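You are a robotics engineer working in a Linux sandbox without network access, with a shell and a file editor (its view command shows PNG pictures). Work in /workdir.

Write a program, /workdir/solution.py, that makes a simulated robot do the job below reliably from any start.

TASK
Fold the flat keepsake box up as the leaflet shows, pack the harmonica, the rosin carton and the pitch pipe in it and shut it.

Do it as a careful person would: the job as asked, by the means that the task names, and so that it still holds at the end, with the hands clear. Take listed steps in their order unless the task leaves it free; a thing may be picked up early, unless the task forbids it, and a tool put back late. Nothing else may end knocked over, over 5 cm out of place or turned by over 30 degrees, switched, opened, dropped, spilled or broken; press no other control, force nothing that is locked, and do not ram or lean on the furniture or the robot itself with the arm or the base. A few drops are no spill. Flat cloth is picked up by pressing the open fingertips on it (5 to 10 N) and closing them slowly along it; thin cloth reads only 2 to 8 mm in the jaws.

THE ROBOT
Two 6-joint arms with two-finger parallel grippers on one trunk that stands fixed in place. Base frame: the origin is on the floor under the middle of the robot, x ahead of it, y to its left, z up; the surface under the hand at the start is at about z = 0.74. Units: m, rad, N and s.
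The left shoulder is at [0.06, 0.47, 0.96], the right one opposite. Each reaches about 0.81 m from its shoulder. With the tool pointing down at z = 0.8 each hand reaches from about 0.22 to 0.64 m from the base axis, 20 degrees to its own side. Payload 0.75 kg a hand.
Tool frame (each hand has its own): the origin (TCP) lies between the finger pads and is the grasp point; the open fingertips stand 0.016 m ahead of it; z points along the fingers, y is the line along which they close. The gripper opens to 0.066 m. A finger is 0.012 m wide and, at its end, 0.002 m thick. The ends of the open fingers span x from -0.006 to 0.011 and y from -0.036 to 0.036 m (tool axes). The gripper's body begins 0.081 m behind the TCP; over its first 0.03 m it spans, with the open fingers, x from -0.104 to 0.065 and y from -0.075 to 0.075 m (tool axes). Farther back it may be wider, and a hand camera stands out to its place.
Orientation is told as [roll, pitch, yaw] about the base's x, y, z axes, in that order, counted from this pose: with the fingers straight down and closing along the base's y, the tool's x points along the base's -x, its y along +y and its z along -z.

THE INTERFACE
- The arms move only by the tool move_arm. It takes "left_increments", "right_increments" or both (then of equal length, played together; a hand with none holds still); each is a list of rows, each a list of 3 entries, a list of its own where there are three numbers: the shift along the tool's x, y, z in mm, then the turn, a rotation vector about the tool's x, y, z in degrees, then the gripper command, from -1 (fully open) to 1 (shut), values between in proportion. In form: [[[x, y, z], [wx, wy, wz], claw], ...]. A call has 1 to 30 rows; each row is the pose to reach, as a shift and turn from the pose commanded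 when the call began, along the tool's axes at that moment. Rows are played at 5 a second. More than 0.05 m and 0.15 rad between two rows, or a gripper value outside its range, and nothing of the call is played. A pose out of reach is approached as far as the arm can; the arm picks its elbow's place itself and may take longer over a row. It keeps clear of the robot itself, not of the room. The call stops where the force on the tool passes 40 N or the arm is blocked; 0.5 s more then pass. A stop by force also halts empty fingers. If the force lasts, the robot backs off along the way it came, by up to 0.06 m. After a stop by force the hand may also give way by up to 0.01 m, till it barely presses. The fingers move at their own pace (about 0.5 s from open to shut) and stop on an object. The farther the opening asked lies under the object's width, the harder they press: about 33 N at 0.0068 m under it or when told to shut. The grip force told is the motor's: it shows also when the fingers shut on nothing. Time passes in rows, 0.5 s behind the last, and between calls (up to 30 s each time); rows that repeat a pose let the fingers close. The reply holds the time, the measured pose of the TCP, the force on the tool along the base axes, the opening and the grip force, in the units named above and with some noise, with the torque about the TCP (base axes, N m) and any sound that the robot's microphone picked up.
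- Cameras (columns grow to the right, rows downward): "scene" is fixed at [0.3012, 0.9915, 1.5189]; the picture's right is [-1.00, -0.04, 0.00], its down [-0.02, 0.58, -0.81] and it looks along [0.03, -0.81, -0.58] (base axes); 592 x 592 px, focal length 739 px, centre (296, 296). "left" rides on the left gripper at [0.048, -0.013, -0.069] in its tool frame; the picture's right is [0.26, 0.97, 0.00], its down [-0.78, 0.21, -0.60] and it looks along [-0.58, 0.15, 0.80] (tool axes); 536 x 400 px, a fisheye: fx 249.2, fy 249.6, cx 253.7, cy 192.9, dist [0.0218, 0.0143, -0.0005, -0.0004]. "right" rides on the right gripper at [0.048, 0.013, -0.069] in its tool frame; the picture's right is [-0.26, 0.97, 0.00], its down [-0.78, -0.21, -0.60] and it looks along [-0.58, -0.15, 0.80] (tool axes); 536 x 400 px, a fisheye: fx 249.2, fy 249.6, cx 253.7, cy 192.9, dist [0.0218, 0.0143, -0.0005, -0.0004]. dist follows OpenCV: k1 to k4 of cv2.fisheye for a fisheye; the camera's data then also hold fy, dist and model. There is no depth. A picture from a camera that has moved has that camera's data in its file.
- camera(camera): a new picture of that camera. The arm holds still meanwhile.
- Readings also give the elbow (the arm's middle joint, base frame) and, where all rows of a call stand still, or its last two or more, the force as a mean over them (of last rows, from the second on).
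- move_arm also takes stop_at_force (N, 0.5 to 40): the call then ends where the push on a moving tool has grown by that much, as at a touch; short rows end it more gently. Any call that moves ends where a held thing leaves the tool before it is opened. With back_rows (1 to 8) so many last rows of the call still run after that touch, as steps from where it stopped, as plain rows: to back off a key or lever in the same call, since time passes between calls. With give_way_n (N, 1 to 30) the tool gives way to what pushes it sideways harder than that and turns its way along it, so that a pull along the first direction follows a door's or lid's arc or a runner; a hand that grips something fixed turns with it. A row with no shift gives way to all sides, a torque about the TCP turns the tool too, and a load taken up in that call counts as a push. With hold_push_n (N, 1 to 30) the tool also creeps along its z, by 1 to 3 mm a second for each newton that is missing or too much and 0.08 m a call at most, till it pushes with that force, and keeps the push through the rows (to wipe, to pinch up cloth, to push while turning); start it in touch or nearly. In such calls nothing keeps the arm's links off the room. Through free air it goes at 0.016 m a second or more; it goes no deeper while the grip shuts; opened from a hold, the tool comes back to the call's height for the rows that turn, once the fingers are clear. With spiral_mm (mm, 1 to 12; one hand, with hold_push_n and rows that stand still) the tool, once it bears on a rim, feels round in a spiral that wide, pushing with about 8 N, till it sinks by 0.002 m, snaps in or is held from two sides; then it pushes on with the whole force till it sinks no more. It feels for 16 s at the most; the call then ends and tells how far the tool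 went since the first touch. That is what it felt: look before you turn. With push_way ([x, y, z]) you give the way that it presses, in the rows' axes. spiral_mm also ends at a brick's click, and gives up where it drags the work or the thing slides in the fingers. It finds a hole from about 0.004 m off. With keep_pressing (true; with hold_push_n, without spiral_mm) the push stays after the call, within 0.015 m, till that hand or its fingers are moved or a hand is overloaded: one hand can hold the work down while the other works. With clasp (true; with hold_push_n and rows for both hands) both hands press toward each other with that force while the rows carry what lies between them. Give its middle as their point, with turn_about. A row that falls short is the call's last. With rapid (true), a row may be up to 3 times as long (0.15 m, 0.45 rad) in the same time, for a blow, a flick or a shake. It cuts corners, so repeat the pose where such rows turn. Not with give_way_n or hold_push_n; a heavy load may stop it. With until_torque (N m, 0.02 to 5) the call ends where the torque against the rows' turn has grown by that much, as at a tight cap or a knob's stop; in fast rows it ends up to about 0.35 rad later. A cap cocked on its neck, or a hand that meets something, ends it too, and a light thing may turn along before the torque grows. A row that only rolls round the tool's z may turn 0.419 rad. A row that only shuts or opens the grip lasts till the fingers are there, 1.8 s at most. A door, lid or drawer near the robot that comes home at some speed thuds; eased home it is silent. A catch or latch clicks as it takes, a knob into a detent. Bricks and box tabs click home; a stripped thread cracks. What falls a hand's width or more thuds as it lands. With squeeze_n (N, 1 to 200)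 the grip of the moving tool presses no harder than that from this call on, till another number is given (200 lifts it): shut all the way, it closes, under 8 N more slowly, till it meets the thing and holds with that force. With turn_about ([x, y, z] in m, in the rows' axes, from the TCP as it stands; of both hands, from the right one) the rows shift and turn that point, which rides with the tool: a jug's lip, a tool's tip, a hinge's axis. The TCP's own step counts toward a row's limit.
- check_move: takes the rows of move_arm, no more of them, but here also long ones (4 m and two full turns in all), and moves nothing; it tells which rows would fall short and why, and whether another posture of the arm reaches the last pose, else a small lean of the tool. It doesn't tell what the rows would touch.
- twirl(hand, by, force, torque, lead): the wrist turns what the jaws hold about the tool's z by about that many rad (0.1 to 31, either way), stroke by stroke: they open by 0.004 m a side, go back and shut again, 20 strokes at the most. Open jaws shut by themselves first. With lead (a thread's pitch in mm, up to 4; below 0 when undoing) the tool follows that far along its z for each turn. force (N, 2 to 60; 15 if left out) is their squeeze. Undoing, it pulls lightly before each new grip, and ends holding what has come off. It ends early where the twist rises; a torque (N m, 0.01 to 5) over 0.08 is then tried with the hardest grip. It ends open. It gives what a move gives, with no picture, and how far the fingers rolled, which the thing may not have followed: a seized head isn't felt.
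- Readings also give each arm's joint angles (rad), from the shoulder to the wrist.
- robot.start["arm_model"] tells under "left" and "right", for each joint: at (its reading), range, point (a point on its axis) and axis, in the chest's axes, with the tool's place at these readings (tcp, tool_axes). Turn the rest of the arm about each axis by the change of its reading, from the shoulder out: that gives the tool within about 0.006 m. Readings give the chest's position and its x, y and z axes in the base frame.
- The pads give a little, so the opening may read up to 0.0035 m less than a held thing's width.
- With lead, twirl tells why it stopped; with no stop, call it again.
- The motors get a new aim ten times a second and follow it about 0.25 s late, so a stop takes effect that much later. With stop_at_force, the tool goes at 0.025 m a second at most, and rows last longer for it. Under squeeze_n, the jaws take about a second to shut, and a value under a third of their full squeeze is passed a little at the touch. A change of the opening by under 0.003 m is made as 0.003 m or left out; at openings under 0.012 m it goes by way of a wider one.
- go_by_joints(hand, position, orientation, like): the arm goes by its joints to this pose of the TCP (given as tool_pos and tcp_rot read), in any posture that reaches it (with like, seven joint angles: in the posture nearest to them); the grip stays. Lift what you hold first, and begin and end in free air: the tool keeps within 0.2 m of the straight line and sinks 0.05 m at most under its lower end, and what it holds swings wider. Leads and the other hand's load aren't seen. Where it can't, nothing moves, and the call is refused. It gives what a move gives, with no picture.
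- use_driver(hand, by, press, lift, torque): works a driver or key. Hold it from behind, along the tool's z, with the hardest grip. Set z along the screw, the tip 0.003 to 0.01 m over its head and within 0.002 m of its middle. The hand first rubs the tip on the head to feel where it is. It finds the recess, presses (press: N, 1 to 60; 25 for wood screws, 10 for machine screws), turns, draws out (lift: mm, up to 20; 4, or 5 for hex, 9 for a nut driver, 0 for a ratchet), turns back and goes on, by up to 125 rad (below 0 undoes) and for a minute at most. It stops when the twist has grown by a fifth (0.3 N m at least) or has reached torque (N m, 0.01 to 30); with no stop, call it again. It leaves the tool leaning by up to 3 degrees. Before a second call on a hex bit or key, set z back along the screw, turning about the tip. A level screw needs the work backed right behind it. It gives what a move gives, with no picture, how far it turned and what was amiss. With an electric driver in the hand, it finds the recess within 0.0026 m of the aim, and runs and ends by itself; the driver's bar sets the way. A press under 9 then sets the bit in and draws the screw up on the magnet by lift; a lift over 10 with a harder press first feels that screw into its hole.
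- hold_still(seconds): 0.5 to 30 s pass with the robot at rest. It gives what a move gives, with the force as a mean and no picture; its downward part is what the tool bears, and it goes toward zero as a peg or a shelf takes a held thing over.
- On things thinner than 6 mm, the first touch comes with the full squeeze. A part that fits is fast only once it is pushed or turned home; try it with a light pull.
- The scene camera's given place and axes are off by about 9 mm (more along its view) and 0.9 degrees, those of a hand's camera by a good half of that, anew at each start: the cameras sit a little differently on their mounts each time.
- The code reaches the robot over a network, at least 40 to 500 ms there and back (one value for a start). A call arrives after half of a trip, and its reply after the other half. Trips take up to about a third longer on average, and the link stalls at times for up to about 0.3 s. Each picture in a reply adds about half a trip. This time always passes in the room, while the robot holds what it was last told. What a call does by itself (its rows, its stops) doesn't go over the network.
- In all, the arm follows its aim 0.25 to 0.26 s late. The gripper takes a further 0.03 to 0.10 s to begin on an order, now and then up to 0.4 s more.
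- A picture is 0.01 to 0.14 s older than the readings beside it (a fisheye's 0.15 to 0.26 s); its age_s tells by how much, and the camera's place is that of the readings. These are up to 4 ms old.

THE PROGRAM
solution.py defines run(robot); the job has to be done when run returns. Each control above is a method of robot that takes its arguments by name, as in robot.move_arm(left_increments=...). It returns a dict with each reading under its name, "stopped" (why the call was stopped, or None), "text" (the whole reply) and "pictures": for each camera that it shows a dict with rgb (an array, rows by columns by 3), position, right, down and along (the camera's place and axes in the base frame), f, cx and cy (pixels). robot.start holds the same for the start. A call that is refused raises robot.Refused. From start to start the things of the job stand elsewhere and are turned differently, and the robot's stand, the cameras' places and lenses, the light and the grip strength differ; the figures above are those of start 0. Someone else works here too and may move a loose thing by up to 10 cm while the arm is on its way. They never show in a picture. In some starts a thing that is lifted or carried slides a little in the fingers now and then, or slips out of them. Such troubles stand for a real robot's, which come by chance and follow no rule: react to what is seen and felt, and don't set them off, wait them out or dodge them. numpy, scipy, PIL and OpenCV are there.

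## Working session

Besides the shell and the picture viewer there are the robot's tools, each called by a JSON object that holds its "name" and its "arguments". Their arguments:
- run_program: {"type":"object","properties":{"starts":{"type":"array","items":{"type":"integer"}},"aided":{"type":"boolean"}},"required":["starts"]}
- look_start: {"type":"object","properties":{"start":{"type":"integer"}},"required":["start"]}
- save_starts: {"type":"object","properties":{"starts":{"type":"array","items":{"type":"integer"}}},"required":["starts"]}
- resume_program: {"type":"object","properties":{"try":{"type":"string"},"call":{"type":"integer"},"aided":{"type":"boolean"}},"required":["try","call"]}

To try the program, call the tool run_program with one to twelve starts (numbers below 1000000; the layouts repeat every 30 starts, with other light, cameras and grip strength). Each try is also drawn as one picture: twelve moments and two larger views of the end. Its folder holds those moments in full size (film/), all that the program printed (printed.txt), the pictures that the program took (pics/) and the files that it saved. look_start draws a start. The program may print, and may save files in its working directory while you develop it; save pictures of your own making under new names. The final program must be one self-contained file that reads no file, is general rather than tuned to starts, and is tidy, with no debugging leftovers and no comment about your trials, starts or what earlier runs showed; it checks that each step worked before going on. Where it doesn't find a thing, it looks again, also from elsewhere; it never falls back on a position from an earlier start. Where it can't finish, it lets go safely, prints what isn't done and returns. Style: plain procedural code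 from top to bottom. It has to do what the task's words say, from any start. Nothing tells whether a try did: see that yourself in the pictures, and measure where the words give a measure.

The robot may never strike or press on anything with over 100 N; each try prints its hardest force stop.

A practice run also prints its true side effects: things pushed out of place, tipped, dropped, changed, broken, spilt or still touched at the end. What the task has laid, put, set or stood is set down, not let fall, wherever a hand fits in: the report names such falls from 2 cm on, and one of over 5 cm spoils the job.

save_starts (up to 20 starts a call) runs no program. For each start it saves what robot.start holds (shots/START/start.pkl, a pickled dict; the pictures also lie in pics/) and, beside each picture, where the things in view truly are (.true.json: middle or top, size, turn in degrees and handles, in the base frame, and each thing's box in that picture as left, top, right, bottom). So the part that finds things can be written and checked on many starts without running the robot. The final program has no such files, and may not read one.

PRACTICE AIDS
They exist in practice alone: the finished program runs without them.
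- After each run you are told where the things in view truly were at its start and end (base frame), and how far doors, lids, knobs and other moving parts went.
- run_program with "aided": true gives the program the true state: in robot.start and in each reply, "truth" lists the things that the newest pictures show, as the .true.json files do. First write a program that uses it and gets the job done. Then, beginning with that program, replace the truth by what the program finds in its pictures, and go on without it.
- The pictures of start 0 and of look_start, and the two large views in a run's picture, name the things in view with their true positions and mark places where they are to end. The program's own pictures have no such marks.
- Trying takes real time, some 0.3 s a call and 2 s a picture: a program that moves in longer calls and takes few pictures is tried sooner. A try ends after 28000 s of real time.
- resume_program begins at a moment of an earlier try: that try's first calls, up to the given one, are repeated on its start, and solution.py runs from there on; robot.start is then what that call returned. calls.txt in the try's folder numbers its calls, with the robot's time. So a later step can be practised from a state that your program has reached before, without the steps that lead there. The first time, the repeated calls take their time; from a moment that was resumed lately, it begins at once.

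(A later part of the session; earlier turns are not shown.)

View /workdir/v/a.png

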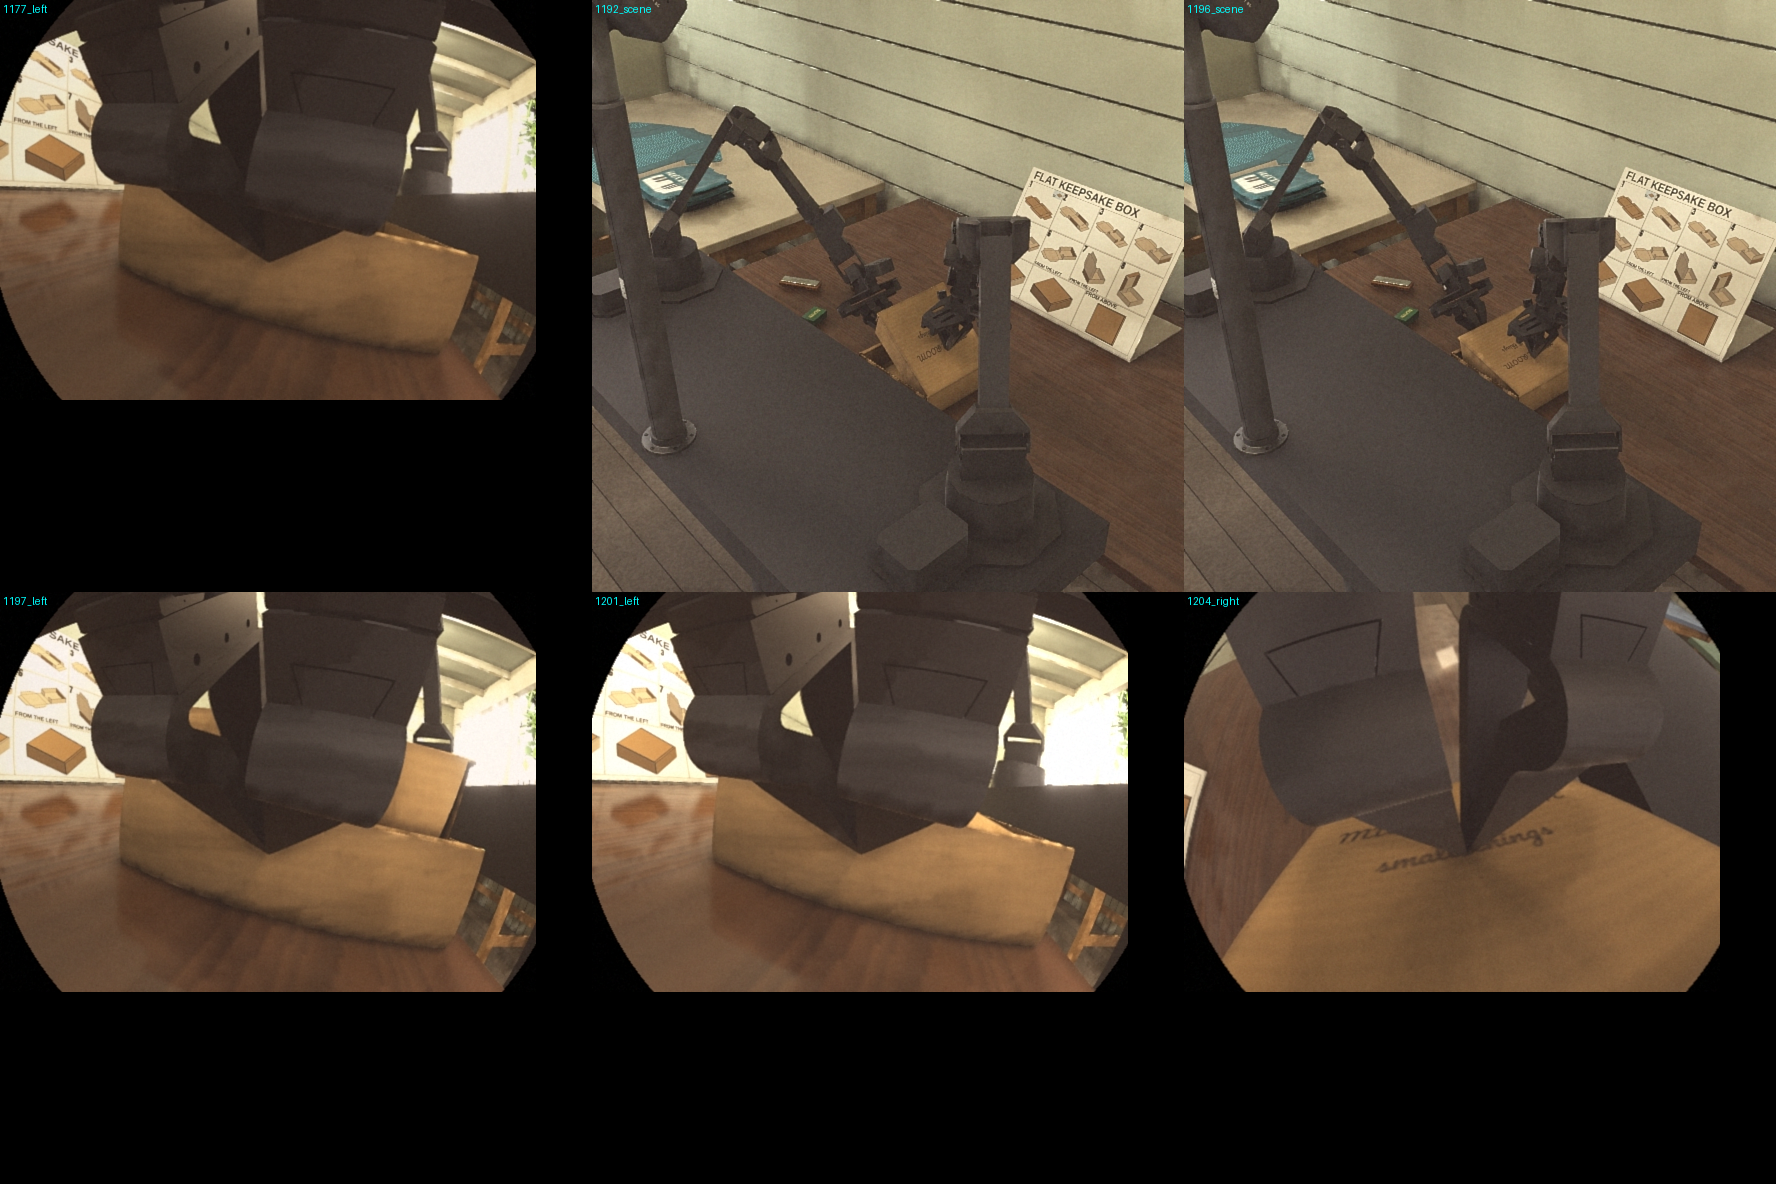

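```bash
cd /workdir && ls && ls dev && wc -l dev/*.py && cat dev/lib2.py
```

```text
dev
pics
runs
shots
solution.py
start0
v
avg.npy
calib.py
calres.pkl
chain.py
dry.py
e1.py
e10.py
e11.py
e12.py
e13.py
e14.py
e15.py
e16.py
e17.py
e18.py
e19.py
e2.py
e20.py
e21.py
e3.py
e4.py
e5.py
e6.py
e7.py
e8.py
e9.py
finger.py
kin.py
layouts.py
lib0.py
lib1.py
lib2.py
mont.py
outline.py
plot.py
prim.py
rect.py
   95 dev/calib.py
   15 dev/chain.py
   32 dev/dry.py
   11 dev/e1.py
   18 dev/e10.py
   33 dev/e11.py
    6 dev/e12.py
    9 dev/e13.py
    6 dev/e14.py
   14 dev/e15.py
   19 dev/e16.py
   33 dev/e17.py
   32 dev/e18.py
   34 dev/e19.py
   21 dev/e2.py
   37 dev/e20.py
   32 dev/e21.py
   21 dev/e3.py
   20 dev/e4.py
   14 dev/e5.py
   30 dev/e6.py
   24 dev/e7.py
   37 dev/e8.py
   18 dev/e9.py
   66 dev/finger.py
   25 dev/kin.py
   21 dev/layouts.py
   55 dev/lib0.py
   49 dev/lib1.py
  132 dev/lib2.py
   16 dev/mont.py
   51 dev/outline.py
   14 dev/plot.py
  175 dev/prim.py
   14 dev/rect.py
 1229 total
import re, numpy as np, cv2, pickle, json, os, time
from scipy.spatial.transform import Rotation as Rot
np.set_printoptions(suppress=True, precision=1, linewidth=200)
R0 = np.diag([-1.0, 1.0, -1.0]); J=[0,1,3,4,5,6]; HANDS=('left','right')
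DEAD=np.array([2.0,12.6,7.0,3.0,3.5,3.5])/1000; SAG=np.array([0,35,18,40,10,0])/1000
S = {}
KP=np.array([86,340,290,22,75,20.])
def rv(w):
    t=np.linalg.norm(w)
    if t<1e-12: return np.eye(3)
    k=w/t; K=np.array([[0,-k[2],k[1]],[k[2],0,-k[0]],[-k[1],k[0],0]]); return np.eye(3)+np.sin(t)*K+(1-np.cos(t))*K@K
def rot(axis, deg):
    a = {'x':[1,0,0],'y':[0,1,0],'z':[0,0,1]}[axis] if isinstance(axis,str) else np.array(axis)/np.linalg.norm(axis)
    return rv(np.array(a,float)*np.radians(deg))
def logr(R): return Rot.from_matrix(R).as_rotvec()
def lean(az,tilt,yaw): return rot([-np.sin(np.radians(az)),np.cos(np.radians(az)),0],tilt)@rot('z',yaw)@R0
def model(m):
    o=np.array([0,0,0.96]); ax=np.array(m['axis'])[J]; ax/=np.linalg.norm(ax,axis=1)[:,None]
    return dict(at=np.array(m['at'])[J],pt=np.array(m['point'])[J]+o,ax=ax,tcp=np.array(m['tcp'])+o,R=Rot.from_matrix(np.array(m['tool_axes']).T).as_matrix(),rng=np.array(m['range'])[J])
def fk(m,q):
    R=np.eye(3); t=np.zeros(3); A=[];P=[]
    for i in range(6):
        A.append(R@m['ax'][i]); P.append(R@m['pt'][i]+t)
        Ri=rv(m['ax'][i]*(q[i]-m['at'][i])); t=t+R@(m['pt'][i]-Ri@m['pt'][i]); R=R@Ri
    p=R@m['tcp']+t; A=np.array(A);P=np.array(P)
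    return p,R@m['R'],np.vstack([np.cross(A,p-P).T,A.T])
def ik(m,p,R,q):
    q=np.array(q,float)
    for i in range(40):
        pp,RR,Jc=fk(m,q); e=np.r_[p-pp,logr(R@RR.T)]
        if np.abs(e).max()<1e-5: break
        d=np.linalg.solve(Jc.T@Jc+1e-6*np.eye(6),Jc.T@e); q+=d*min(1,0.3/np.abs(d).max())
    return q,np.abs(e).max()<1e-4 and (q>m['rng'][:,0]+0.03).all() and (q<m['rng'][:,1]-0.03).all() and q[2]>0.4
def read_pose(r, h): return np.array(r[h+'_tool_pos'],float), Rot.from_euler('xyz', r[h+'_tcp_rot']).as_matrix() @ R0
CAL={(0.386,"right"):([-0.7,-0.3,0.2,3.8,-1.3,-2.2],[-2.3,-5.9,-1.9],-0.7),(0.386,'left'):([-2.3,-0.3,-0.1,5.7,0.3,0.8],[-5,0,0.1],-0.8),
     (0.344,'right'):([0.5,-0.4,0.4,-0.3,-1.4,-0.6],[-0.3,-2.7,-3.1],-0.6),(0.344,'left'):([-0.3,0.3,-0.1,0.7,0.1,0.2],[-1.3,0.3,2.2],-0.2)}
def init(robot,start):
    S['robot']=robot; S['log']=[]; S['last']=robot.start
    st=pickle.load(open('/workdir/shots/%d/start.pkl'%start,'rb')); key={19:0.386,16:0.344}[start]
    for h in HANDS:
        m=model(st['arm_model'][h]); c=CAL[key,h]
        a=S[h]=dict(m=m,dq=np.radians(c[0]),base=np.array(c[1])/1000,side=np.zeros(6),bias=np.zeros(6),g=-1.0)
        a['q']=ik(m,*read_pose(robot.start,h),m['at'])[0]; a['qd']=a['q'].copy()
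        p=np.array(robot.start[h+'_tool_pos']); a['cmd']=(p+[0,0,0.007],R0.copy()); a['aim']=true_pose(h)
def true_pose(h):
    a=S[h]; p,R,_=fk(a['m'],a['q']+a['dq']); return p+a['base'],R
def interp(a,b,t): return a[0]+(b[0]-a[0])*t, rv(logr(b[1]@a[1].T)*t)@a[1]
def play(paths, free=False, **kw):
    n=max(len(v) for v in paths.values()); plan={}
    for h,v in paths.items():
        a=S[h]; out=[]; q=a['qd']; side=a['side'].copy(); last=a['cmd']
        for row in list(v)+[v[-1]]*(n-len(v)):
            p,R,g=row[:3]; F=np.array(row[3] if len(row)>3 else [0,0,0.]); at=row[4] if len(row)>4 else TIP
            qn,ok=ik(a['m'],p-a['base'],R,q+a['dq']); qn=qn-a['dq']
            if not ok: raise Exception('unreachable %s %s %s'%(h,p*1000,qn))
            side=np.clip(side+(qn-q)/0.0007,-1,1); q=qn
            Jc=fk(a['m'],q)[2]; e=(Jc[:3].T@F+Jc[3:].T@np.cross(R@at,F))/KP
            side=np.clip(side+(e-a.get('e',0*e))/0.002,-1,1); a['e']=e
            if F[2]<0:
                Jt=Jc[2]+np.cross(R@at,EZ)@Jc[3:]; fz=np.linalg.solve(Jc.T,KP*side*DEAD)[2]; e=e-Jt*fz*min(1,-F[2]/10)/KP
            pc,Rc,_=fk(a['m'],q+e+side*DEAD+SAG*Jc[2]+a['bias']); out.append((pc,Rc,g,q,side,(p,R)))
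        plan[h]=out
    fine={h:[] for h in plan}
    for i in range(n):
        prev={h:(plan[h][i-1][:2] if i else S[h]['cmd']) for h in plan}
        k=int(max(max(np.linalg.norm(plan[h][i][0]-prev[h][0])/0.045,np.linalg.norm(logr(plan[h][i][1]@prev[h][1].T))/0.14) for h in plan))+1
        for h in plan: fine[h]+=[interp(prev[h],plan[h][i],(j+1)/k)+plan[h][i][2:] for j in range(k)]
    plan=fine; n=len(fine[h])
    i=0
    while i<n:
        args={}
        for h,v in plan.items():
            p0,Rr=S[h]['cmd']; x=v[i]; k=int(max(np.linalg.norm(x[0]-p0)/0.047,np.linalg.norm(logr(x[1]@Rr.T))/0.145))
            assert k==0 or len(plan)==1
            if k: v[i:i]=[interp((p0,Rr),x,(j+1)/(k+1))+x[2:] for j in range(k)]; n+=k
            args[h+'_increments']=[[(Rr.T@(x[0]-p0)*1000).tolist(), np.degrees(logr(Rr.T@x[1])).tolist(), float(x[2])] for x in v[i:i+30]]
        r=S['robot'].move_arm(**args,**kw); S['last']=r
        for h in HANDS: S[h]['q']=ik(S[h]['m'],*read_pose(r,h),np.array(r[h+'_joint angles'])[J])[0]
        for h,v in plan.items():
            x=v[i:i+30][-1]; S[h].update(cmd=x[:2],g=x[2],qd=x[3],side=x[4],aim=x[5])
        odd=[l for l in r['text'].split('\n') if l and not re.match('clock|left|right|chest|stops so|stopped',l)]
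        if odd: print('ODD',[l[:150] for l in odd])
        if 'out of reach' in r['text']: raise Exception([l for l in r['text'].split('\n') if 'out of reach' in l])
        if r['stopped']:
            print('STOPPED',r['stopped'][:90],r[h+'_ft_force'])
            for h in plan: S[h].update(cmd=read_pose(r,h),qd=S[h]['q'].copy(),aim=true_pose(h))
            if 'held thing' in r['stopped'] and not S.get('carry'):
                i=min(n-1,i+int(re.search(r'row (\d+)',r['stopped']).group(1))-1); continue
            break
        i+=30
    if free:
        for h in plan:
            a=S[h]; a['bias']+=np.where(abs(a['side'])>0.99,a['qd']-a['q'],0)*0.8; a['qd']=a['q'].copy()
    return r
def line(a,b,g,step=0.025,turn=0.1):
    n=int(np.ceil(max(np.linalg.norm(b[0]-a[0])/step, np.linalg.norm(logr(b[1]@a[1].T))/turn,1)))
    return [interp(a,b,(i+1)/n)+(g,) for i in range(n)]
TIP=np.array([0.0037,0,0.016])
def path(h,ways,g=None,tip=TIP,step=0.025):
    a=S[h]; cur=(a['aim'][0]+a['aim'][1]@tip,a['aim'][1]); out=[]; g=a['g'] if g is None else g
    for w in ways:
        nxt=(np.array(w[0],float),cur[1] if w[1] is None else w[1]); g=w[2] if len(w)>2 else g
        out+=line(cur,nxt,g,step); cur=nxt
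    return [(p-R@tip,R,g) for p,R,g in out]
def go(h,p,R=None,g=None,tip=TIP,step=0.025,hold=0,free=False,**kw):
    pa=path(h,[(p,R)],g,tip,step); return play({h:pa+[pa[-1]]*hold},free,**kw)
def settle(h,n=2):
    for i in range(n): play({h:[S[h]['aim']+(S[h]['g'],)]*2},True)
def show(h,tag=''):
    p,R=true_pose(h); a=S[h]; r=S['last']
    print(tag,h[0],'err',(p-a['aim'][0])*1000,np.degrees(logr(R@a['aim'][1].T)),'F',r[h+'_ft_force'],'w',r[h+'_grip_width'])
def truth(r=None):
    S.setdefault('tr',{}).update({x['name'].replace('flat keepsake box ',''):x for x in (r or S['last']).get('truth',[])}); return S['tr']
def snap(c):
    r=S['robot'].camera(camera=c); r['reading']=S['last']; r['true']={h:true_pose(h) for h in HANDS}; S['log'].append(r); truth(r); S['last']=dict(S['last'],truth=r.get('truth',[])); return r
def angles(r=None):
    t=truth(r); b=t.get('flat keepsake box',{})
    return ' '.join('%s=%.0f'%(''.join(w[0] for w in k.split()) if ' ' in k else k,v['now']) for k,v in sorted(t.items()) if abs(v.get('now',0))>0.5)+' | %s %s %s'%(b.get('centre'),b.get('yaw'),b.get('tilt'))
def dump(): pickle.dump(S['log'],open('log.pkl','wb'))

def press(h,N,n=4,d=(0,0,-1)):
    a=S[h]; return play({h:[a['aim']+(a['g'],np.array(d)*N*(i+1)/n) for i in range(n)]})
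def say(*a):
    with open('notes.txt','a') as f: print(*a,file=f)
def tippos(h,tip=TIP): p,R=true_pose(h); return p+R@tip
EZ=np.array([0,0,1.])
def frame():
    b=truth()['flat keepsake box']; c=np.array(b['centre']); th=b['yaw']-180; c[2]=0.74
    return (lambda u,v,z: c+rot('z',th)@[u,v,z]),th
def down(y): return np.array([np.cross(y,-EZ),y,-EZ]).T
def width(h): return S['last'][h+'_grip_width']
def stay(h,g,n=3,F=(0,0,0),**kw): return play({h:[S[h]['aim']+(g,np.array(F,float))]*n},**kw)
```

```bash
cd /workdir && cat dev/prim.py && cat dev/e14.py
```

```text
def claw(w): return float(np.clip(1-w/0.033,-1,1))
def tipat(s,w): return np.array([0.0037,s*w/2,0.016])
def ang(name): return ang('inner wall')+ang('wall top') if name=='inner' else truth().get(name,{}).get('now',89 if 'side' in name else 0)
def ff(h): return S['last'][h+'_finger_force']
def liftoff(h,dz=0.08):
    go(h,tippos(h)+[0,0,0.008],step=0.003); go(h,tippos(h)+[0,0,dz])
def drag(h,c1,th1,at=(0,-0.04),N=16):
    B,th=frame(); R=lambda t: down(rot('z',t)@[0,1,0]); P=B(*at,0.003)
    travel(h,P+[0,0,0.06],R(th),-1); go(h,P+[0,0,0.012],free=True); settle(h,1); go(h,P,step=0.004); press(h,N)
    P0=tippos(h); P1=np.r_[c1,0.743]+rot('z',th1)@[*at,0]+(P0-P)*[1,1,0]; d=P1-P; L=np.linalg.norm(d); n=int(max(L/0.012,abs(th1-th)/3,2))+1
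    F=-EZ*N+d/L*0.35*N
    play({h:[(P+d*k-R(th+(th1-th)*k)@TIP,R(th+(th1-th)*k),-1,F) for k in np.linspace(0,1,n+1)]}); show(h,'drag'); print(angles())
    liftoff(h); print(angles(snap(h)))
sn=lambda a: np.sin(np.radians(a)); cs=lambda a: np.cos(np.radians(a))
def solve(h,p,R):
    a=S[h]; m=a['m']; d=p-R[:,2]*0.2-m['pt'][0]
    for q6 in (0,2,-2):
        q,ok=ik(m,p-a['base'],R,[np.arctan2(d[1],d[0])*m['ax'][0][2]+m['at'][0]-np.arctan2(*(m['tcp']-m['pt'][0])[1::-1])*m['ax'][0][2],0.5,1.3,0,1.3,q6])
        q[5]=(q[5]+np.pi)%(2*np.pi)-np.pi; q,ok=ik(m,p-a['base'],R,q)
        if ok and q[4]>0.1 and abs(q[3])<2: return q
    raise Exception('no solution %s %s %s'%(h,p*1000,q))
def travel(h,p,R,g=None,tip=TIP,clear=0.83):
    a=S[h]; g=a['g'] if g is None else g; p=np.array(p,float); here=tippos(h,tip); z=max(clear,here[2],p[2])
    rows=path(h,[(np.r_[here[:2],z],None)],a['g'],tip); q0=ik(a['m'],rows[-1][0]-a['base'],rows[-1][1],a['qd']+a['dq'])[0]; top=np.r_[p[:2],z]; q1=solve(h,top-R@tip,R)
    n=int(np.abs((q1-q0)*[1.5,1.5,1.5,1,1,1]).max()/0.12)+1
    for k in np.arange(1,n+1)/n:
        pp,RR,_=fk(a['m'],q0+(q1-q0)*k); pp=pp+a['base']; pp[2]=max(pp[2],z-(RR@tip)[2]); rows.append((pp,RR,g))
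    rows+=[(x-R@tip,RR,g) for x,RR,g in line((top,R),(p,R),g)]
    return play({h:rows},True)
def bear(h,rows,T=27,**kw):
    a=S[h]; r=play({h:[(p,R,g,F-EZ*a['N'],at) for p,R,g,F,at in rows]},**kw)
    if r['stopped'] and 'force' in r['stopped']: a['hit']=True
    a['N']=np.clip(a['N']+(-5 if r['stopped'] and 'force' in r['stopped'] else np.clip(0.7*min(T-r[h+'_ft_force'][2],34-np.linalg.norm(r[h+'_ft_force'])),-7,7)),5,50)
    return abs(T-r[h+'_ft_force'][2])<4
def stroke(h,hinge,nrm,s,W,rest,amax,name,tmax=50,first=False,dmax=0.046):
    B,th=frame(); P=B(*hinge,0.003); n=rot('z',th)@[*nrm,0]
    RR=lambda t: rot(np.cross(n,EZ),t)@down(s*n)
    row=lambda t,w,g=None,A=0,D=0: (Q-n*D+EZ*0.002*sn(max(t,0))-RR(t)@tipat(-s,w),RR(t),claw(w if g is None else g),-n*A,tipat(-s,w))
    st=lambda: ' [a%.0f in%.0f c%.0f w%.0f f%.0f z%.0f]'%(ang(name),(tippos(h,tipat(-s,width(h)))-frame()[0](*hinge,0.003))@n*1000,(frame()[0](*hinge,0.003)-P)@n*1000,width(h)*1000,ff(h),S['last'][h+'_ft_force'][2])
    d=min(dmax,W-0.003,0.066-W*cs(rest)-0.003*sn(rest)-0.006); Q=P-n*d; w=0.066; out=tipat(s,w); inn=tipat(-s,w); t=0; msg='%s rest %.0f d %.0f'%(name,rest,d*1000); S[h]['N']=22; S[h]['hit']=False
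    travel(h,Q+[0,0,0.06],RR(0),-1,inn,0.80)
    if rest<8:
        E=Q+n*w; E[2]=0.74; t=-6
        go(h,E+[0,0,0.012],RR(t),g=-1,tip=out,free=True); settle(h,1)
        go(h,E,tip=out,step=0.004); play({h:[(E-RR(t)@out,RR(t),-1,-EZ*x,out) for x in (6,12,18,24)]}); z0=tippos(h,out)[2]; Q[2]=z0+0.003; t=-2.2
        for i in range(12):
            firm=bear(h,[row(t,w)]*2); e=(tippos(h,out)[2]-z0)*1000
            if 0.25<e<0.9 and firm: break
            t+=0.4 if e<=0.25 else (0.55-e)/1.15
    else:
        go(h,Q+[0,0,0.008],RR(0),g=-1,tip=inn,step=0.008,free=True); go(h,Q,tip=inn,step=0.004); press(h,16)
        for i in range(5):
            if bear(h,[row(t,w)]*2): break
    Q[2]=tippos(h,inn)[2]; msg+=st(); t0=t; moved=0.006
    low=lambda t: d*cs(t)+0.003+W*cs(min(86+6*(t>=tmax),amax-t))
    for i in range(40):
        w=width(h); done=w<low(t)+0.002 or (moved<0.0007 and w<0.0655)
        if done and t>=tmax or S[h]['hit']: break
        if rest<20 and t>t0 and moved>0.005: msg+=' LOST'; break
        ts=[t]*2
        if done or t>t0: ts=np.linspace(t,min(tmax,t+6),4)[1:]; t=ts[-1]
        aim=max(w-0.008,low(t)); bear(h,[row(x,max(aim,w-moved),aim) for x in ts],squeeze_n=11 if rest<25 else 15); moved=max(w-width(h),0)
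        if t==tmax or 23<t<29: msg+=' t%d'%t+st()
    w=width(h); D=0
    if d>0.03 and not S[h]['hit']:
        end=(d*sn(180-amax)+0.003)/sn(180-amax+t)
        for i in range(8):
            x=max(end,w-0.005); bear(h,[row(t,y,A=5,D=D) for y in np.linspace(w,x,3)],squeeze_n=30); w=x
            o=tippos(h,tipat(s,width(h)))-P; o=np.array([o@n,o[2]-(Q[2]-P[2])]); a=np.degrees(np.arctan2(o[1],o[0])+np.arcsin(0.003/np.hypot(*o))); msg+=' a~%.0f r%.0f'%(a,np.hypot(*o)*1000)+st()
            if a>amax-1 or S[h]['hit']: break
            if x==end: D+=0.001; end-=0.003
    Q=tippos(h,tipat(-s,width(h)))-EZ*0.002*sn(t); w=width(h); t1=min(t,12); S[h]['N']=20
    bear(h,[row(t+(t1-t)*x,min(0.066,w+0.004+(0.066-w)*x)) for x in np.linspace(0,1,12)[1:]])
    go(h,tippos(h,inn)+[0,0,0.008],tip=inn,step=0.003); go(h,tippos(h,inn)+[0,0,0.07],tip=inn); print(msg,angles())
def pump(h,hinge,nrm,s,W,goal,name,amax=None,**kw):
    amax=amax or goal/0.66+20
    for k in range(9):
        rest=ang(name)
        if rest>goal-4: break
        stroke(h,hinge,nrm,s,W,rest,amax,name,first=k==0,**kw); snap(h)
    print('end',angles())

def shift(h,c1,th1,su=1,v=0.0):
    B,th=frame(); a=ang('left side' if su>0 else 'right side'); u=su*(0.093+0.03*cs(a)); z=0.032
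    R=lambda t: down(rot('z',t)@[-1,0,0]); P=B(u,v,z)
    travel(h,P+[0,0,0.05],R(th),claw(0.045)); go(h,P,step=0.012,free=True); settle(h,1); stay(h,1,5,squeeze_n=12)
    P1=np.r_[c1,0.74]+rot('z',th1)@[u,v,z]; go(h,P1,R(th1),step=0.012,free=True); settle(h,1); stay(h,claw(0.03),3); go(h,P1+[0,0,0.05]); print('shifted',angles(snap(h)))
def pin(h,u,v,R,T=16,z=0.003):
    B,th=frame(); P=B(u,v,z)
    travel(h,P+[0,0,0.04],R,1); go(h,P+[0,0,0.012],free=True); settle(h,1); go(h,P+[0,0,0.001],step=0.004); press(h,12); S[h]['N']=16; a=S[h]['aim']
    for i in range(5):
        if bear(h,[a+(1,0*EZ,TIP)]*2,T): break
def reachable(h,poses):
    try: q=solve(h,poses[0][0]-poses[0][1]@TIP,poses[0][1])
    except Exception: return False
    for p,R in poses:
        q,ok=ik(S[h]['m'],p-R@TIP,R,q)
        if not ok or abs(q[5])>2.95: return False
    return True
def ear(h,su,sv,bmax=152):
    B,th=frame(); side='left' if su>0 else 'right'; name=side+(' front' if sv>0 else ' back')+' ear'; b0=ang(name); sa=ang(side+' side')
    U=rot('z',th)@[su,0,0]; V=rot('z',th)@[0,sv,0]; H=B(su*(0.0915+0.04*cs(sa)),sv*0.0932,0.031)
    def pose(b,s):
        d=V*cs(b)-U*sn(b); return H+d*0.038-U*0.04*cs(sa)*min(1,b/60),down(s*np.cross(EZ,d))
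    bs=np.linspace(b0,bmax,int((bmax-b0)/7)+2)
    s=[s for s in (1,-1) if reachable(h,[pose(b,s) for b in bs])][0]; p,R=pose(b0,s)
    travel(h,p+EZ*0.04,R,claw(0.04),clear=0.815); go(h,p,step=0.012,free=True); settle(h,1); stay(h,1,4,squeeze_n=30); msg='%s %.0f s%d w%.1f'%(name,b0,s,width(h)*1000)
    def st():
        p,R=true_pose(h); y=s*R[:,1]; d=np.cross(y,EZ); return ' [%.0f/%.0f side%.0f w%.1f e%s]'%(ang(name),np.degrees(np.arctan2(-d@U,d@V)),ang(side+' side'),width(h)*1000,(p-S[h]['aim'][0])*1000)
    for part in np.array_split(bs,3):
        play({h:path(h,[pose(b,s) for b in part])}); msg+=st()
    play({h:path(h,[pose(b,s) for b in np.linspace(bmax,88,9)])}); stay(h,claw(0.02),2); go(h,pose(88,s)[0]+EZ*0.04); print(msg,angles())
e2=lambda a: np.array([cs(a),sn(a)])
def roll(h,s=1,u0=-0.01):
    B,th=frame(); V=rot('z',th)@[0,1,0]; O=B(u0,0.0967,0.0015); X=lambda p: O+V*p[0]+EZ*p[1]; f0=ang('inner'); g0=ang('front wall')
    RR=lambda lam: rot(np.cross(EZ,V),lam)@rot(V,-min(22,(40-lam)*0.7))@down(s*V)
    def row(h1,f,dv=0):
        psi=h1+f; E=0.051*e2(h1)+0.0067*e2(h1+f*0.3)+0.0492*e2(psi); T=E-0.012*e2(max(psi,75))+0.003*e2(max(psi,75)-90)+[dv,0]
        lam=np.clip((262-psi)*0.55,-3,40); w=np.clip((0.003-T[0])/cs(lam),0.008,0.066) if h1>=88 else np.clip((psi-70)*0.0007,0,0.05)
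        return X(T)-RR(lam)@tipat(-s,w),RR(lam),claw(w),(V*cs(psi+90)+EZ*sn(psi+90))*3*(dv==0)-EZ*np.clip((f-110)*0.4,0,9),tipat(-s,w)
    p,R,g,F,at=row(g0,f0,0.015); travel(h,p+R@TIP+EZ*0.04+V*0.01,R,1); go(h,p+R@TIP,step=0.01,free=True); settle(h,1); bias=S[h]['bias'].copy()
    way=[(g0+14*k,f0+27*k) for k in (0,0.25,0.5,0.75,1)]+[(x,f0+27) for x in np.linspace(g0+20,90,14)]+[(90,x) for x in np.arange(f0+33,180,6)]+[(90,180)]
    for i in range(0,len(way),3):
        rows=[row(*x) for x in way[i:i+3]]; r=play({h:rows},way[i][1]<100,squeeze_n=200); p,R=true_pose(h)
        if way[i][1]>90: print('%.0f %.0f:'%way[i:i+3][-1],'%.0f %.0f %.0f'%(ang('front wall'),ang('wall top'),ang('inner wall')),'ears %.0f %.0f sides %.0f'%(ang('left front ear'),ang('right front ear'),ang('left side')),'err',(p-S[h]['aim'][0])*1000,'w%.0f f%.0f'%(width(h)*1000,ff(h)),r[h+'_ft_force'],truth()['flat keepsake box']['centre'])
        if i%9==0: snap(h)
    play({h:[rows[-1][:2]+(1,)+rows[-1][3:]]*4}); print(angles(),width(h)); snap(h); S[h]['bias']=bias
def clamp(h,side=0):
    B,th=frame(); V=rot('z',th)@[0,1,0]; R=rot(V,-side)@down(V); P=B(0,0.0935,0.028)
    travel(h,P+[0,0,0.05],R,claw(0.04)); go(h,P,step=0.012,free=True); settle(h,1); stay(h,1,5,(0,0,-4),squeeze_n=25)
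def unclamp(h):
    stay(h,claw(0.04),3); go(h,tippos(h)+[0,0,0.06])
def crimp(h,su):
    B,th=frame(); side='left' if su>0 else 'right'; name=side+' back ear'; b0=ang(name); sa=ang(side+' side')
    U=rot('z',th)@[su,0,0]; V=rot('z',th)@[0,-1,0]; H=B(su*(0.0915+0.04*cs(sa)),-0.0932,0.028)
    def pose(b,s):
        d=V*cs(b)-U*sn(b); g=min(42,(180-b)*0.5); y=U*cs(g)-V*sn(g); T=H+d*0.036+(-V*sn(b)-U*cs(b))*-0.002
        w=np.clip(((H-T)@U+0.002+0.016*sn(g))/cs(g),0.003,0.066); return T+y*w/2,down(s*y),claw(w)
    bs=np.linspace(b0-18,180,18)
    s=[s for s in (1,-1) if reachable(h,[pose(b,s)[:2] for b in bs])][0]; p,R,g=pose(bs[0],s)
    travel(h,p+EZ*0.04,R,g,clear=0.815); go(h,p,step=0.012,free=True); settle(h,1); msg='%s %.0f s%d'%(name,b0,s)
    for part in np.array_split(bs,3):
        play({h:path(h,[pose(b,s) for b in part])},squeeze_n=30); msg+=' [%.0f/%.0f w%.0f f%.0f]'%(ang(name),part[-1],width(h)*1000,ff(h))
    stay(h,1,3); msg+=' [%.0f w%.0f f%.0f]'%(ang(name),width(h)*1000,ff(h))
    play({h:path(h,[pose(b,s) for b in bs[::-2]])}); go(h,pose(bs[1],s)[0]+EZ*0.04); print(msg,angles())
def lidpt(b,T,r,off=0): return np.array([-0.0965,0.0015])+0.051*e2(180-b)+r*e2(180-T)+off*e2(270-T)
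def lidst(): return ' '.join('%s=%.0f'%(k,ang(n)) for k,n in (('bw','back wall'),('lid','lid'),('flap','lid flap'),('lw','left lid wing'),('rw','right lid wing'),('be','left back ear'),('ls','left side'),('wt','wall top')))+' %s %s %s'%tuple(truth()['flat keepsake box'][k] for k in ('centre','yaw','tilt'))
def lidlift(h):
    B,th=frame(); U=rot('z',th)@[1,0,0]; wa=ang('left lid wing')
    pose=lambda T: (B(0.087+0.028*cs(wa),*lidpt(T,T,0.065,-0.02)),rot(U,-T*0.4)@down(-U))
    p,R=pose(0); travel(h,p+EZ*0.05,R,claw(0.035)); go(h,p,step=0.012,free=True); settle(h,1); stay(h,1,4,squeeze_n=20); snap('scene')
    for Ts in np.array_split(np.linspace(0,94,19),4): play({h:path(h,[pose(T) for T in Ts])}); print('lift',Ts[-1],lidst(),(true_pose(h)[0]-S[h]['aim'][0])*1000,width(h))
    snap('scene')
    play({h:path(h,[pose(T) for T in np.linspace(94,55,7)])}); stay(h,claw(0.03),3); p,R=pose(55); go(h,p+rot(U,-45)@EZ*0.05); print('lifted',lidst())
def stop(h):
    B,th=frame(); U=rot('z',th)@[1,0,0]; V=rot('z',th)@[0,1,0]; R=rot(U,-50)@down(U); P=B(0,0.1025,0.038)
    travel(h,P+V*0.02+EZ*0.02,R,1); go(h,P,step=0.008,free=True); settle(h,1)
def shut(h,upto=180):
    B,th=frame(); U=rot('z',th)@[1,0,0]; T0=ang('back wall')+ang('lid')
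    def pose(T,r=None,off=0.005):
        r=r or np.interp(T,[55,88],[0.15,0.06]); return B(0,*lidpt(min(T,90),T,r,off)),rot(U,np.clip(155-T,10,min(80,36+T)))@down(U)
    p,R=pose(T0,0.22,0.04); travel(h,p,R,1,clear=0.74+lidpt(T0,T0,0.183,-0.042)[1]+0.06); go(h,*pose(T0,off=0.03),free=True); settle(h,1)
    for Ts in np.array_split(np.arange(T0,upto+0.1,3),13):
        r=play({h:path(h,[pose(T) for T in Ts])},True); print('push %.0f'%Ts[-1],lidst(),(true_pose(h)[0]-S[h]['aim'][0])*1000)
        if Ts[0]<=140<=Ts[-1]+3: snap('scene'); ck('half')
class Count:
    def __init__(s,robot,n=0): s.r=robot; s.n=n; s.start=robot.start
    def __getattr__(s,k):
        f=getattr(s.r,k)
        def g(**kw): s.n+=1; return f(**kw)
        return g
def ck(name):
    pickle.dump(({k:v for k,v in S.items() if k not in('robot','log','lidframe')},S['robot'].n),open('ck_%s.pkl'%name,'wb')); print('CHECKPOINT',name,S['robot'].n)
def resume(robot,run,name):
    st,n=pickle.load(open('/workdir/runs/%s/ck_%s.pkl'%(run,name),'rb')); S.update(st); S['robot']=Count(robot,n); S['log']=[]
def run(robot):
    resume(robot,'054_start19','raised'); h='right'
    snap('scene'); stop('left'); snap('left'); shut(h); snap('scene'); snap('left'); ck('down')
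    for N in (5,10,20): press(h,N,2); print(N,lidst())
    snap('left'); liftoff(h); snap(h); print('off',lidst()); S['robot'].hold_still(seconds=3); snap(h); snap('scene'); print('off',lidst())
    dump()
```

```bash
cd /workdir && cat runs/055_start19/printed.txt | cut -c1-260; ls runs/055_start19 runs/055_start19/pics; ls v; tail -c 1500 runs/055_start19/calls.txt
```

```text
push 36 bw=37 lid=-1 flap=96 lw=91 rw=93 be=96 ls=89 wt=87 [0.313, -0.08, 0.742] 180.0 0 [-1.   0.3 -2.4]
push 48 bw=48 lid=1 flap=96 lw=91 rw=93 be=96 ls=89 wt=87 [0.313, -0.08, 0.742] 180.0 0 [-0.4 -0.4  1.5]
push 60 bw=58 lid=3 flap=96 lw=91 rw=93 be=96 ls=89 wt=87 [0.313, -0.079, 0.742] 180.0 0 [-1.5 -1.3 -0.3]
push 72 bw=69 lid=4 flap=96 lw=91 rw=93 be=96 ls=89 wt=87 [0.313, -0.079, 0.741] 180.0 0 [ 1.7 -0.2  1.1]
push 84 bw=80 lid=5 flap=96 lw=91 rw=93 be=96 ls=89 wt=87 [0.313, -0.079, 0.742] 180.0 0 [ 1.8 -0.4  2.2]
push 96 bw=90 lid=5 flap=96 lw=91 rw=93 be=96 ls=89 wt=87 [0.313, -0.079, 0.742] 180.0 0 [ 0.2 -0.5  0.2]
push 108 bw=91 lid=12 flap=96 lw=91 rw=93 be=96 ls=89 wt=87 [0.313, -0.079, 0.742] 180.0 0 [ 1.2 -2.6  1. ]
push 120 bw=91 lid=27 flap=96 lw=91 rw=93 be=96 ls=89 wt=87 [0.313, -0.079, 0.741] 180.0 0 [1.  0.5 0.4]
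push 132 bw=91 lid=39 flap=96 lw=91 rw=93 be=96 ls=89 wt=87 [0.313, -0.079, 0.741] 180.0 0 [0.7 0.6 0. ]
push 144 bw=91 lid=50 flap=96 lw=91 rw=93 be=96 ls=89 wt=87 [0.313, -0.079, 0.741] 180.0 0 [ 0.8 -0.2  0.3]
CHECKPOINT half 1107
push 156 bw=91 lid=61 flap=96 lw=91 rw=93 be=96 ls=89 wt=87 [0.313, -0.079, 0.741] 180.0 0 [ 0.8 -0.5  0.6]
push 168 bw=91 lid=73 flap=96 lw=91 rw=93 be=96 ls=89 wt=87 [0.313, -0.079, 0.741] 180.0 0 [ 0.  -0.1 -0.5]
push 180 bw=91 lid=76 flap=96 lw=91 rw=93 be=98 ls=89 wt=87 [0.314, -0.078, 0.741] 180.0 0 [1.3 0.2 8.4]
CHECKPOINT down 1112
5 bw=91 lid=76 flap=97 lw=91 rw=93 be=108 ls=89 wt=87 [0.314, -0.077, 0.741] 180.0 0
10 bw=91 lid=90 flap=96 lw=91 rw=93 be=103 ls=89 wt=87 [0.312, -0.08, 0.741] 180.0 0
20 bw=91 lid=91 flap=96 lw=91 rw=93 be=103 ls=90 wt=87 [0.312, -0.08, 0.741] 180.0 0
off bw=78 lid=58 flap=95 lw=91 rw=93 be=103 ls=90 wt=87 [0.312, -0.079, 0.742] 180.0 0
off bw=78 lid=57 flap=95 lw=91 rw=93 be=103 ls=90 wt=87 [0.312, -0.079, 0.741] 180.0 0
runs/055_start19:
calls.txt
ck_down.pkl
ck_half.pkl
film
film.png
log.pkl
pics
printed.txt
solution.py

runs/055_start19/pics:
1173_scene.json
1173_scene.png
1177_left.json
1177_left.png
1192_scene.json
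1192_scene.png
1196_scene.json
1196_scene.png
1197_left.json
1197_left.png
1201_left.json
1201_left.png
1204_right.json
1204_right.png
1206_right.json
1206_right.png
1207_scene.json
1207_scene.png
a.png
a0.png
a1.png
b.png
 s move_arm
1057 1591.9 s move_arm
1058 1593.2 s move_arm
1059 1593.4 s camera
1060 1596.1 s move_arm
1061 1596.3 s camera
1062 1596.6 s camera
1063 1601.7 s move_arm
1064 1602.8 s move_arm
1065 1603.9 s move_arm
1066 1605.3 s move_arm
1067 1606.8 s move_arm
1068 1607.9 s move_arm
1069 1609.0 s move_arm
1070 1610.2 s move_arm
1071 1610.4 s camera
1072 1612.6 s move_arm
1073 1614.3 s move_arm
1074 1615.5 s move_arm
1075 1617.1 s move_arm
1076 1617.3 s camera
1077 1619.1 s move_arm
1078 1620.9 s move_arm
1079 1622.6 s move_arm
1080 1624.1 s move_arm
1081 1624.3 s camera
1082 1626.5 s move_arm
1083 1628.1 s move_arm
1084 1629.4 s move_arm
1085 1629.6 s camera
1086 1631.5 s move_arm
1087 1633.0 s move_arm
1088 1633.2 s camera
1089 1637.5 s move_arm
1090 1639.0 s move_arm
1091 1640.1 s move_arm
1092 1640.3 s camera
1093 1647.2 s move_arm
1094 1650.7 s move_arm
1095 1652.0 s move_arm
1096 1653.2 s move_arm
1097 1655.1 s move_arm
1098 1656.6 s move_arm
1099 1658.1 s move_arm
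1100 1659.6 s move_arm
1101 1661.2 s move_arm
1102 1662.7 s move_arm
1103 1664.3 s move_arm
1104 1665.8 s move_arm
1105 1667.3 s move_arm
1106 1668.9 s move_arm
1107 1669.1 s camera
1108 1670.7 s move_arm
1109 1672.2 s move_arm
1110 1673.7 s move_arm
1111 1673.9 s camera
1112 1674.2 s camera
1113 1675.5 s move_arm
1114 1676.6 s move_arm
1115 1677.9 s move_arm
1116 1678.1 s camera
1117 1679.3 s move_arm
1118 1680.8 s move_arm
1119 1681.1 s camera
1120 1685.0 s hold_still
1121 1685.3 s camera
1122 1685.6 s camera
```

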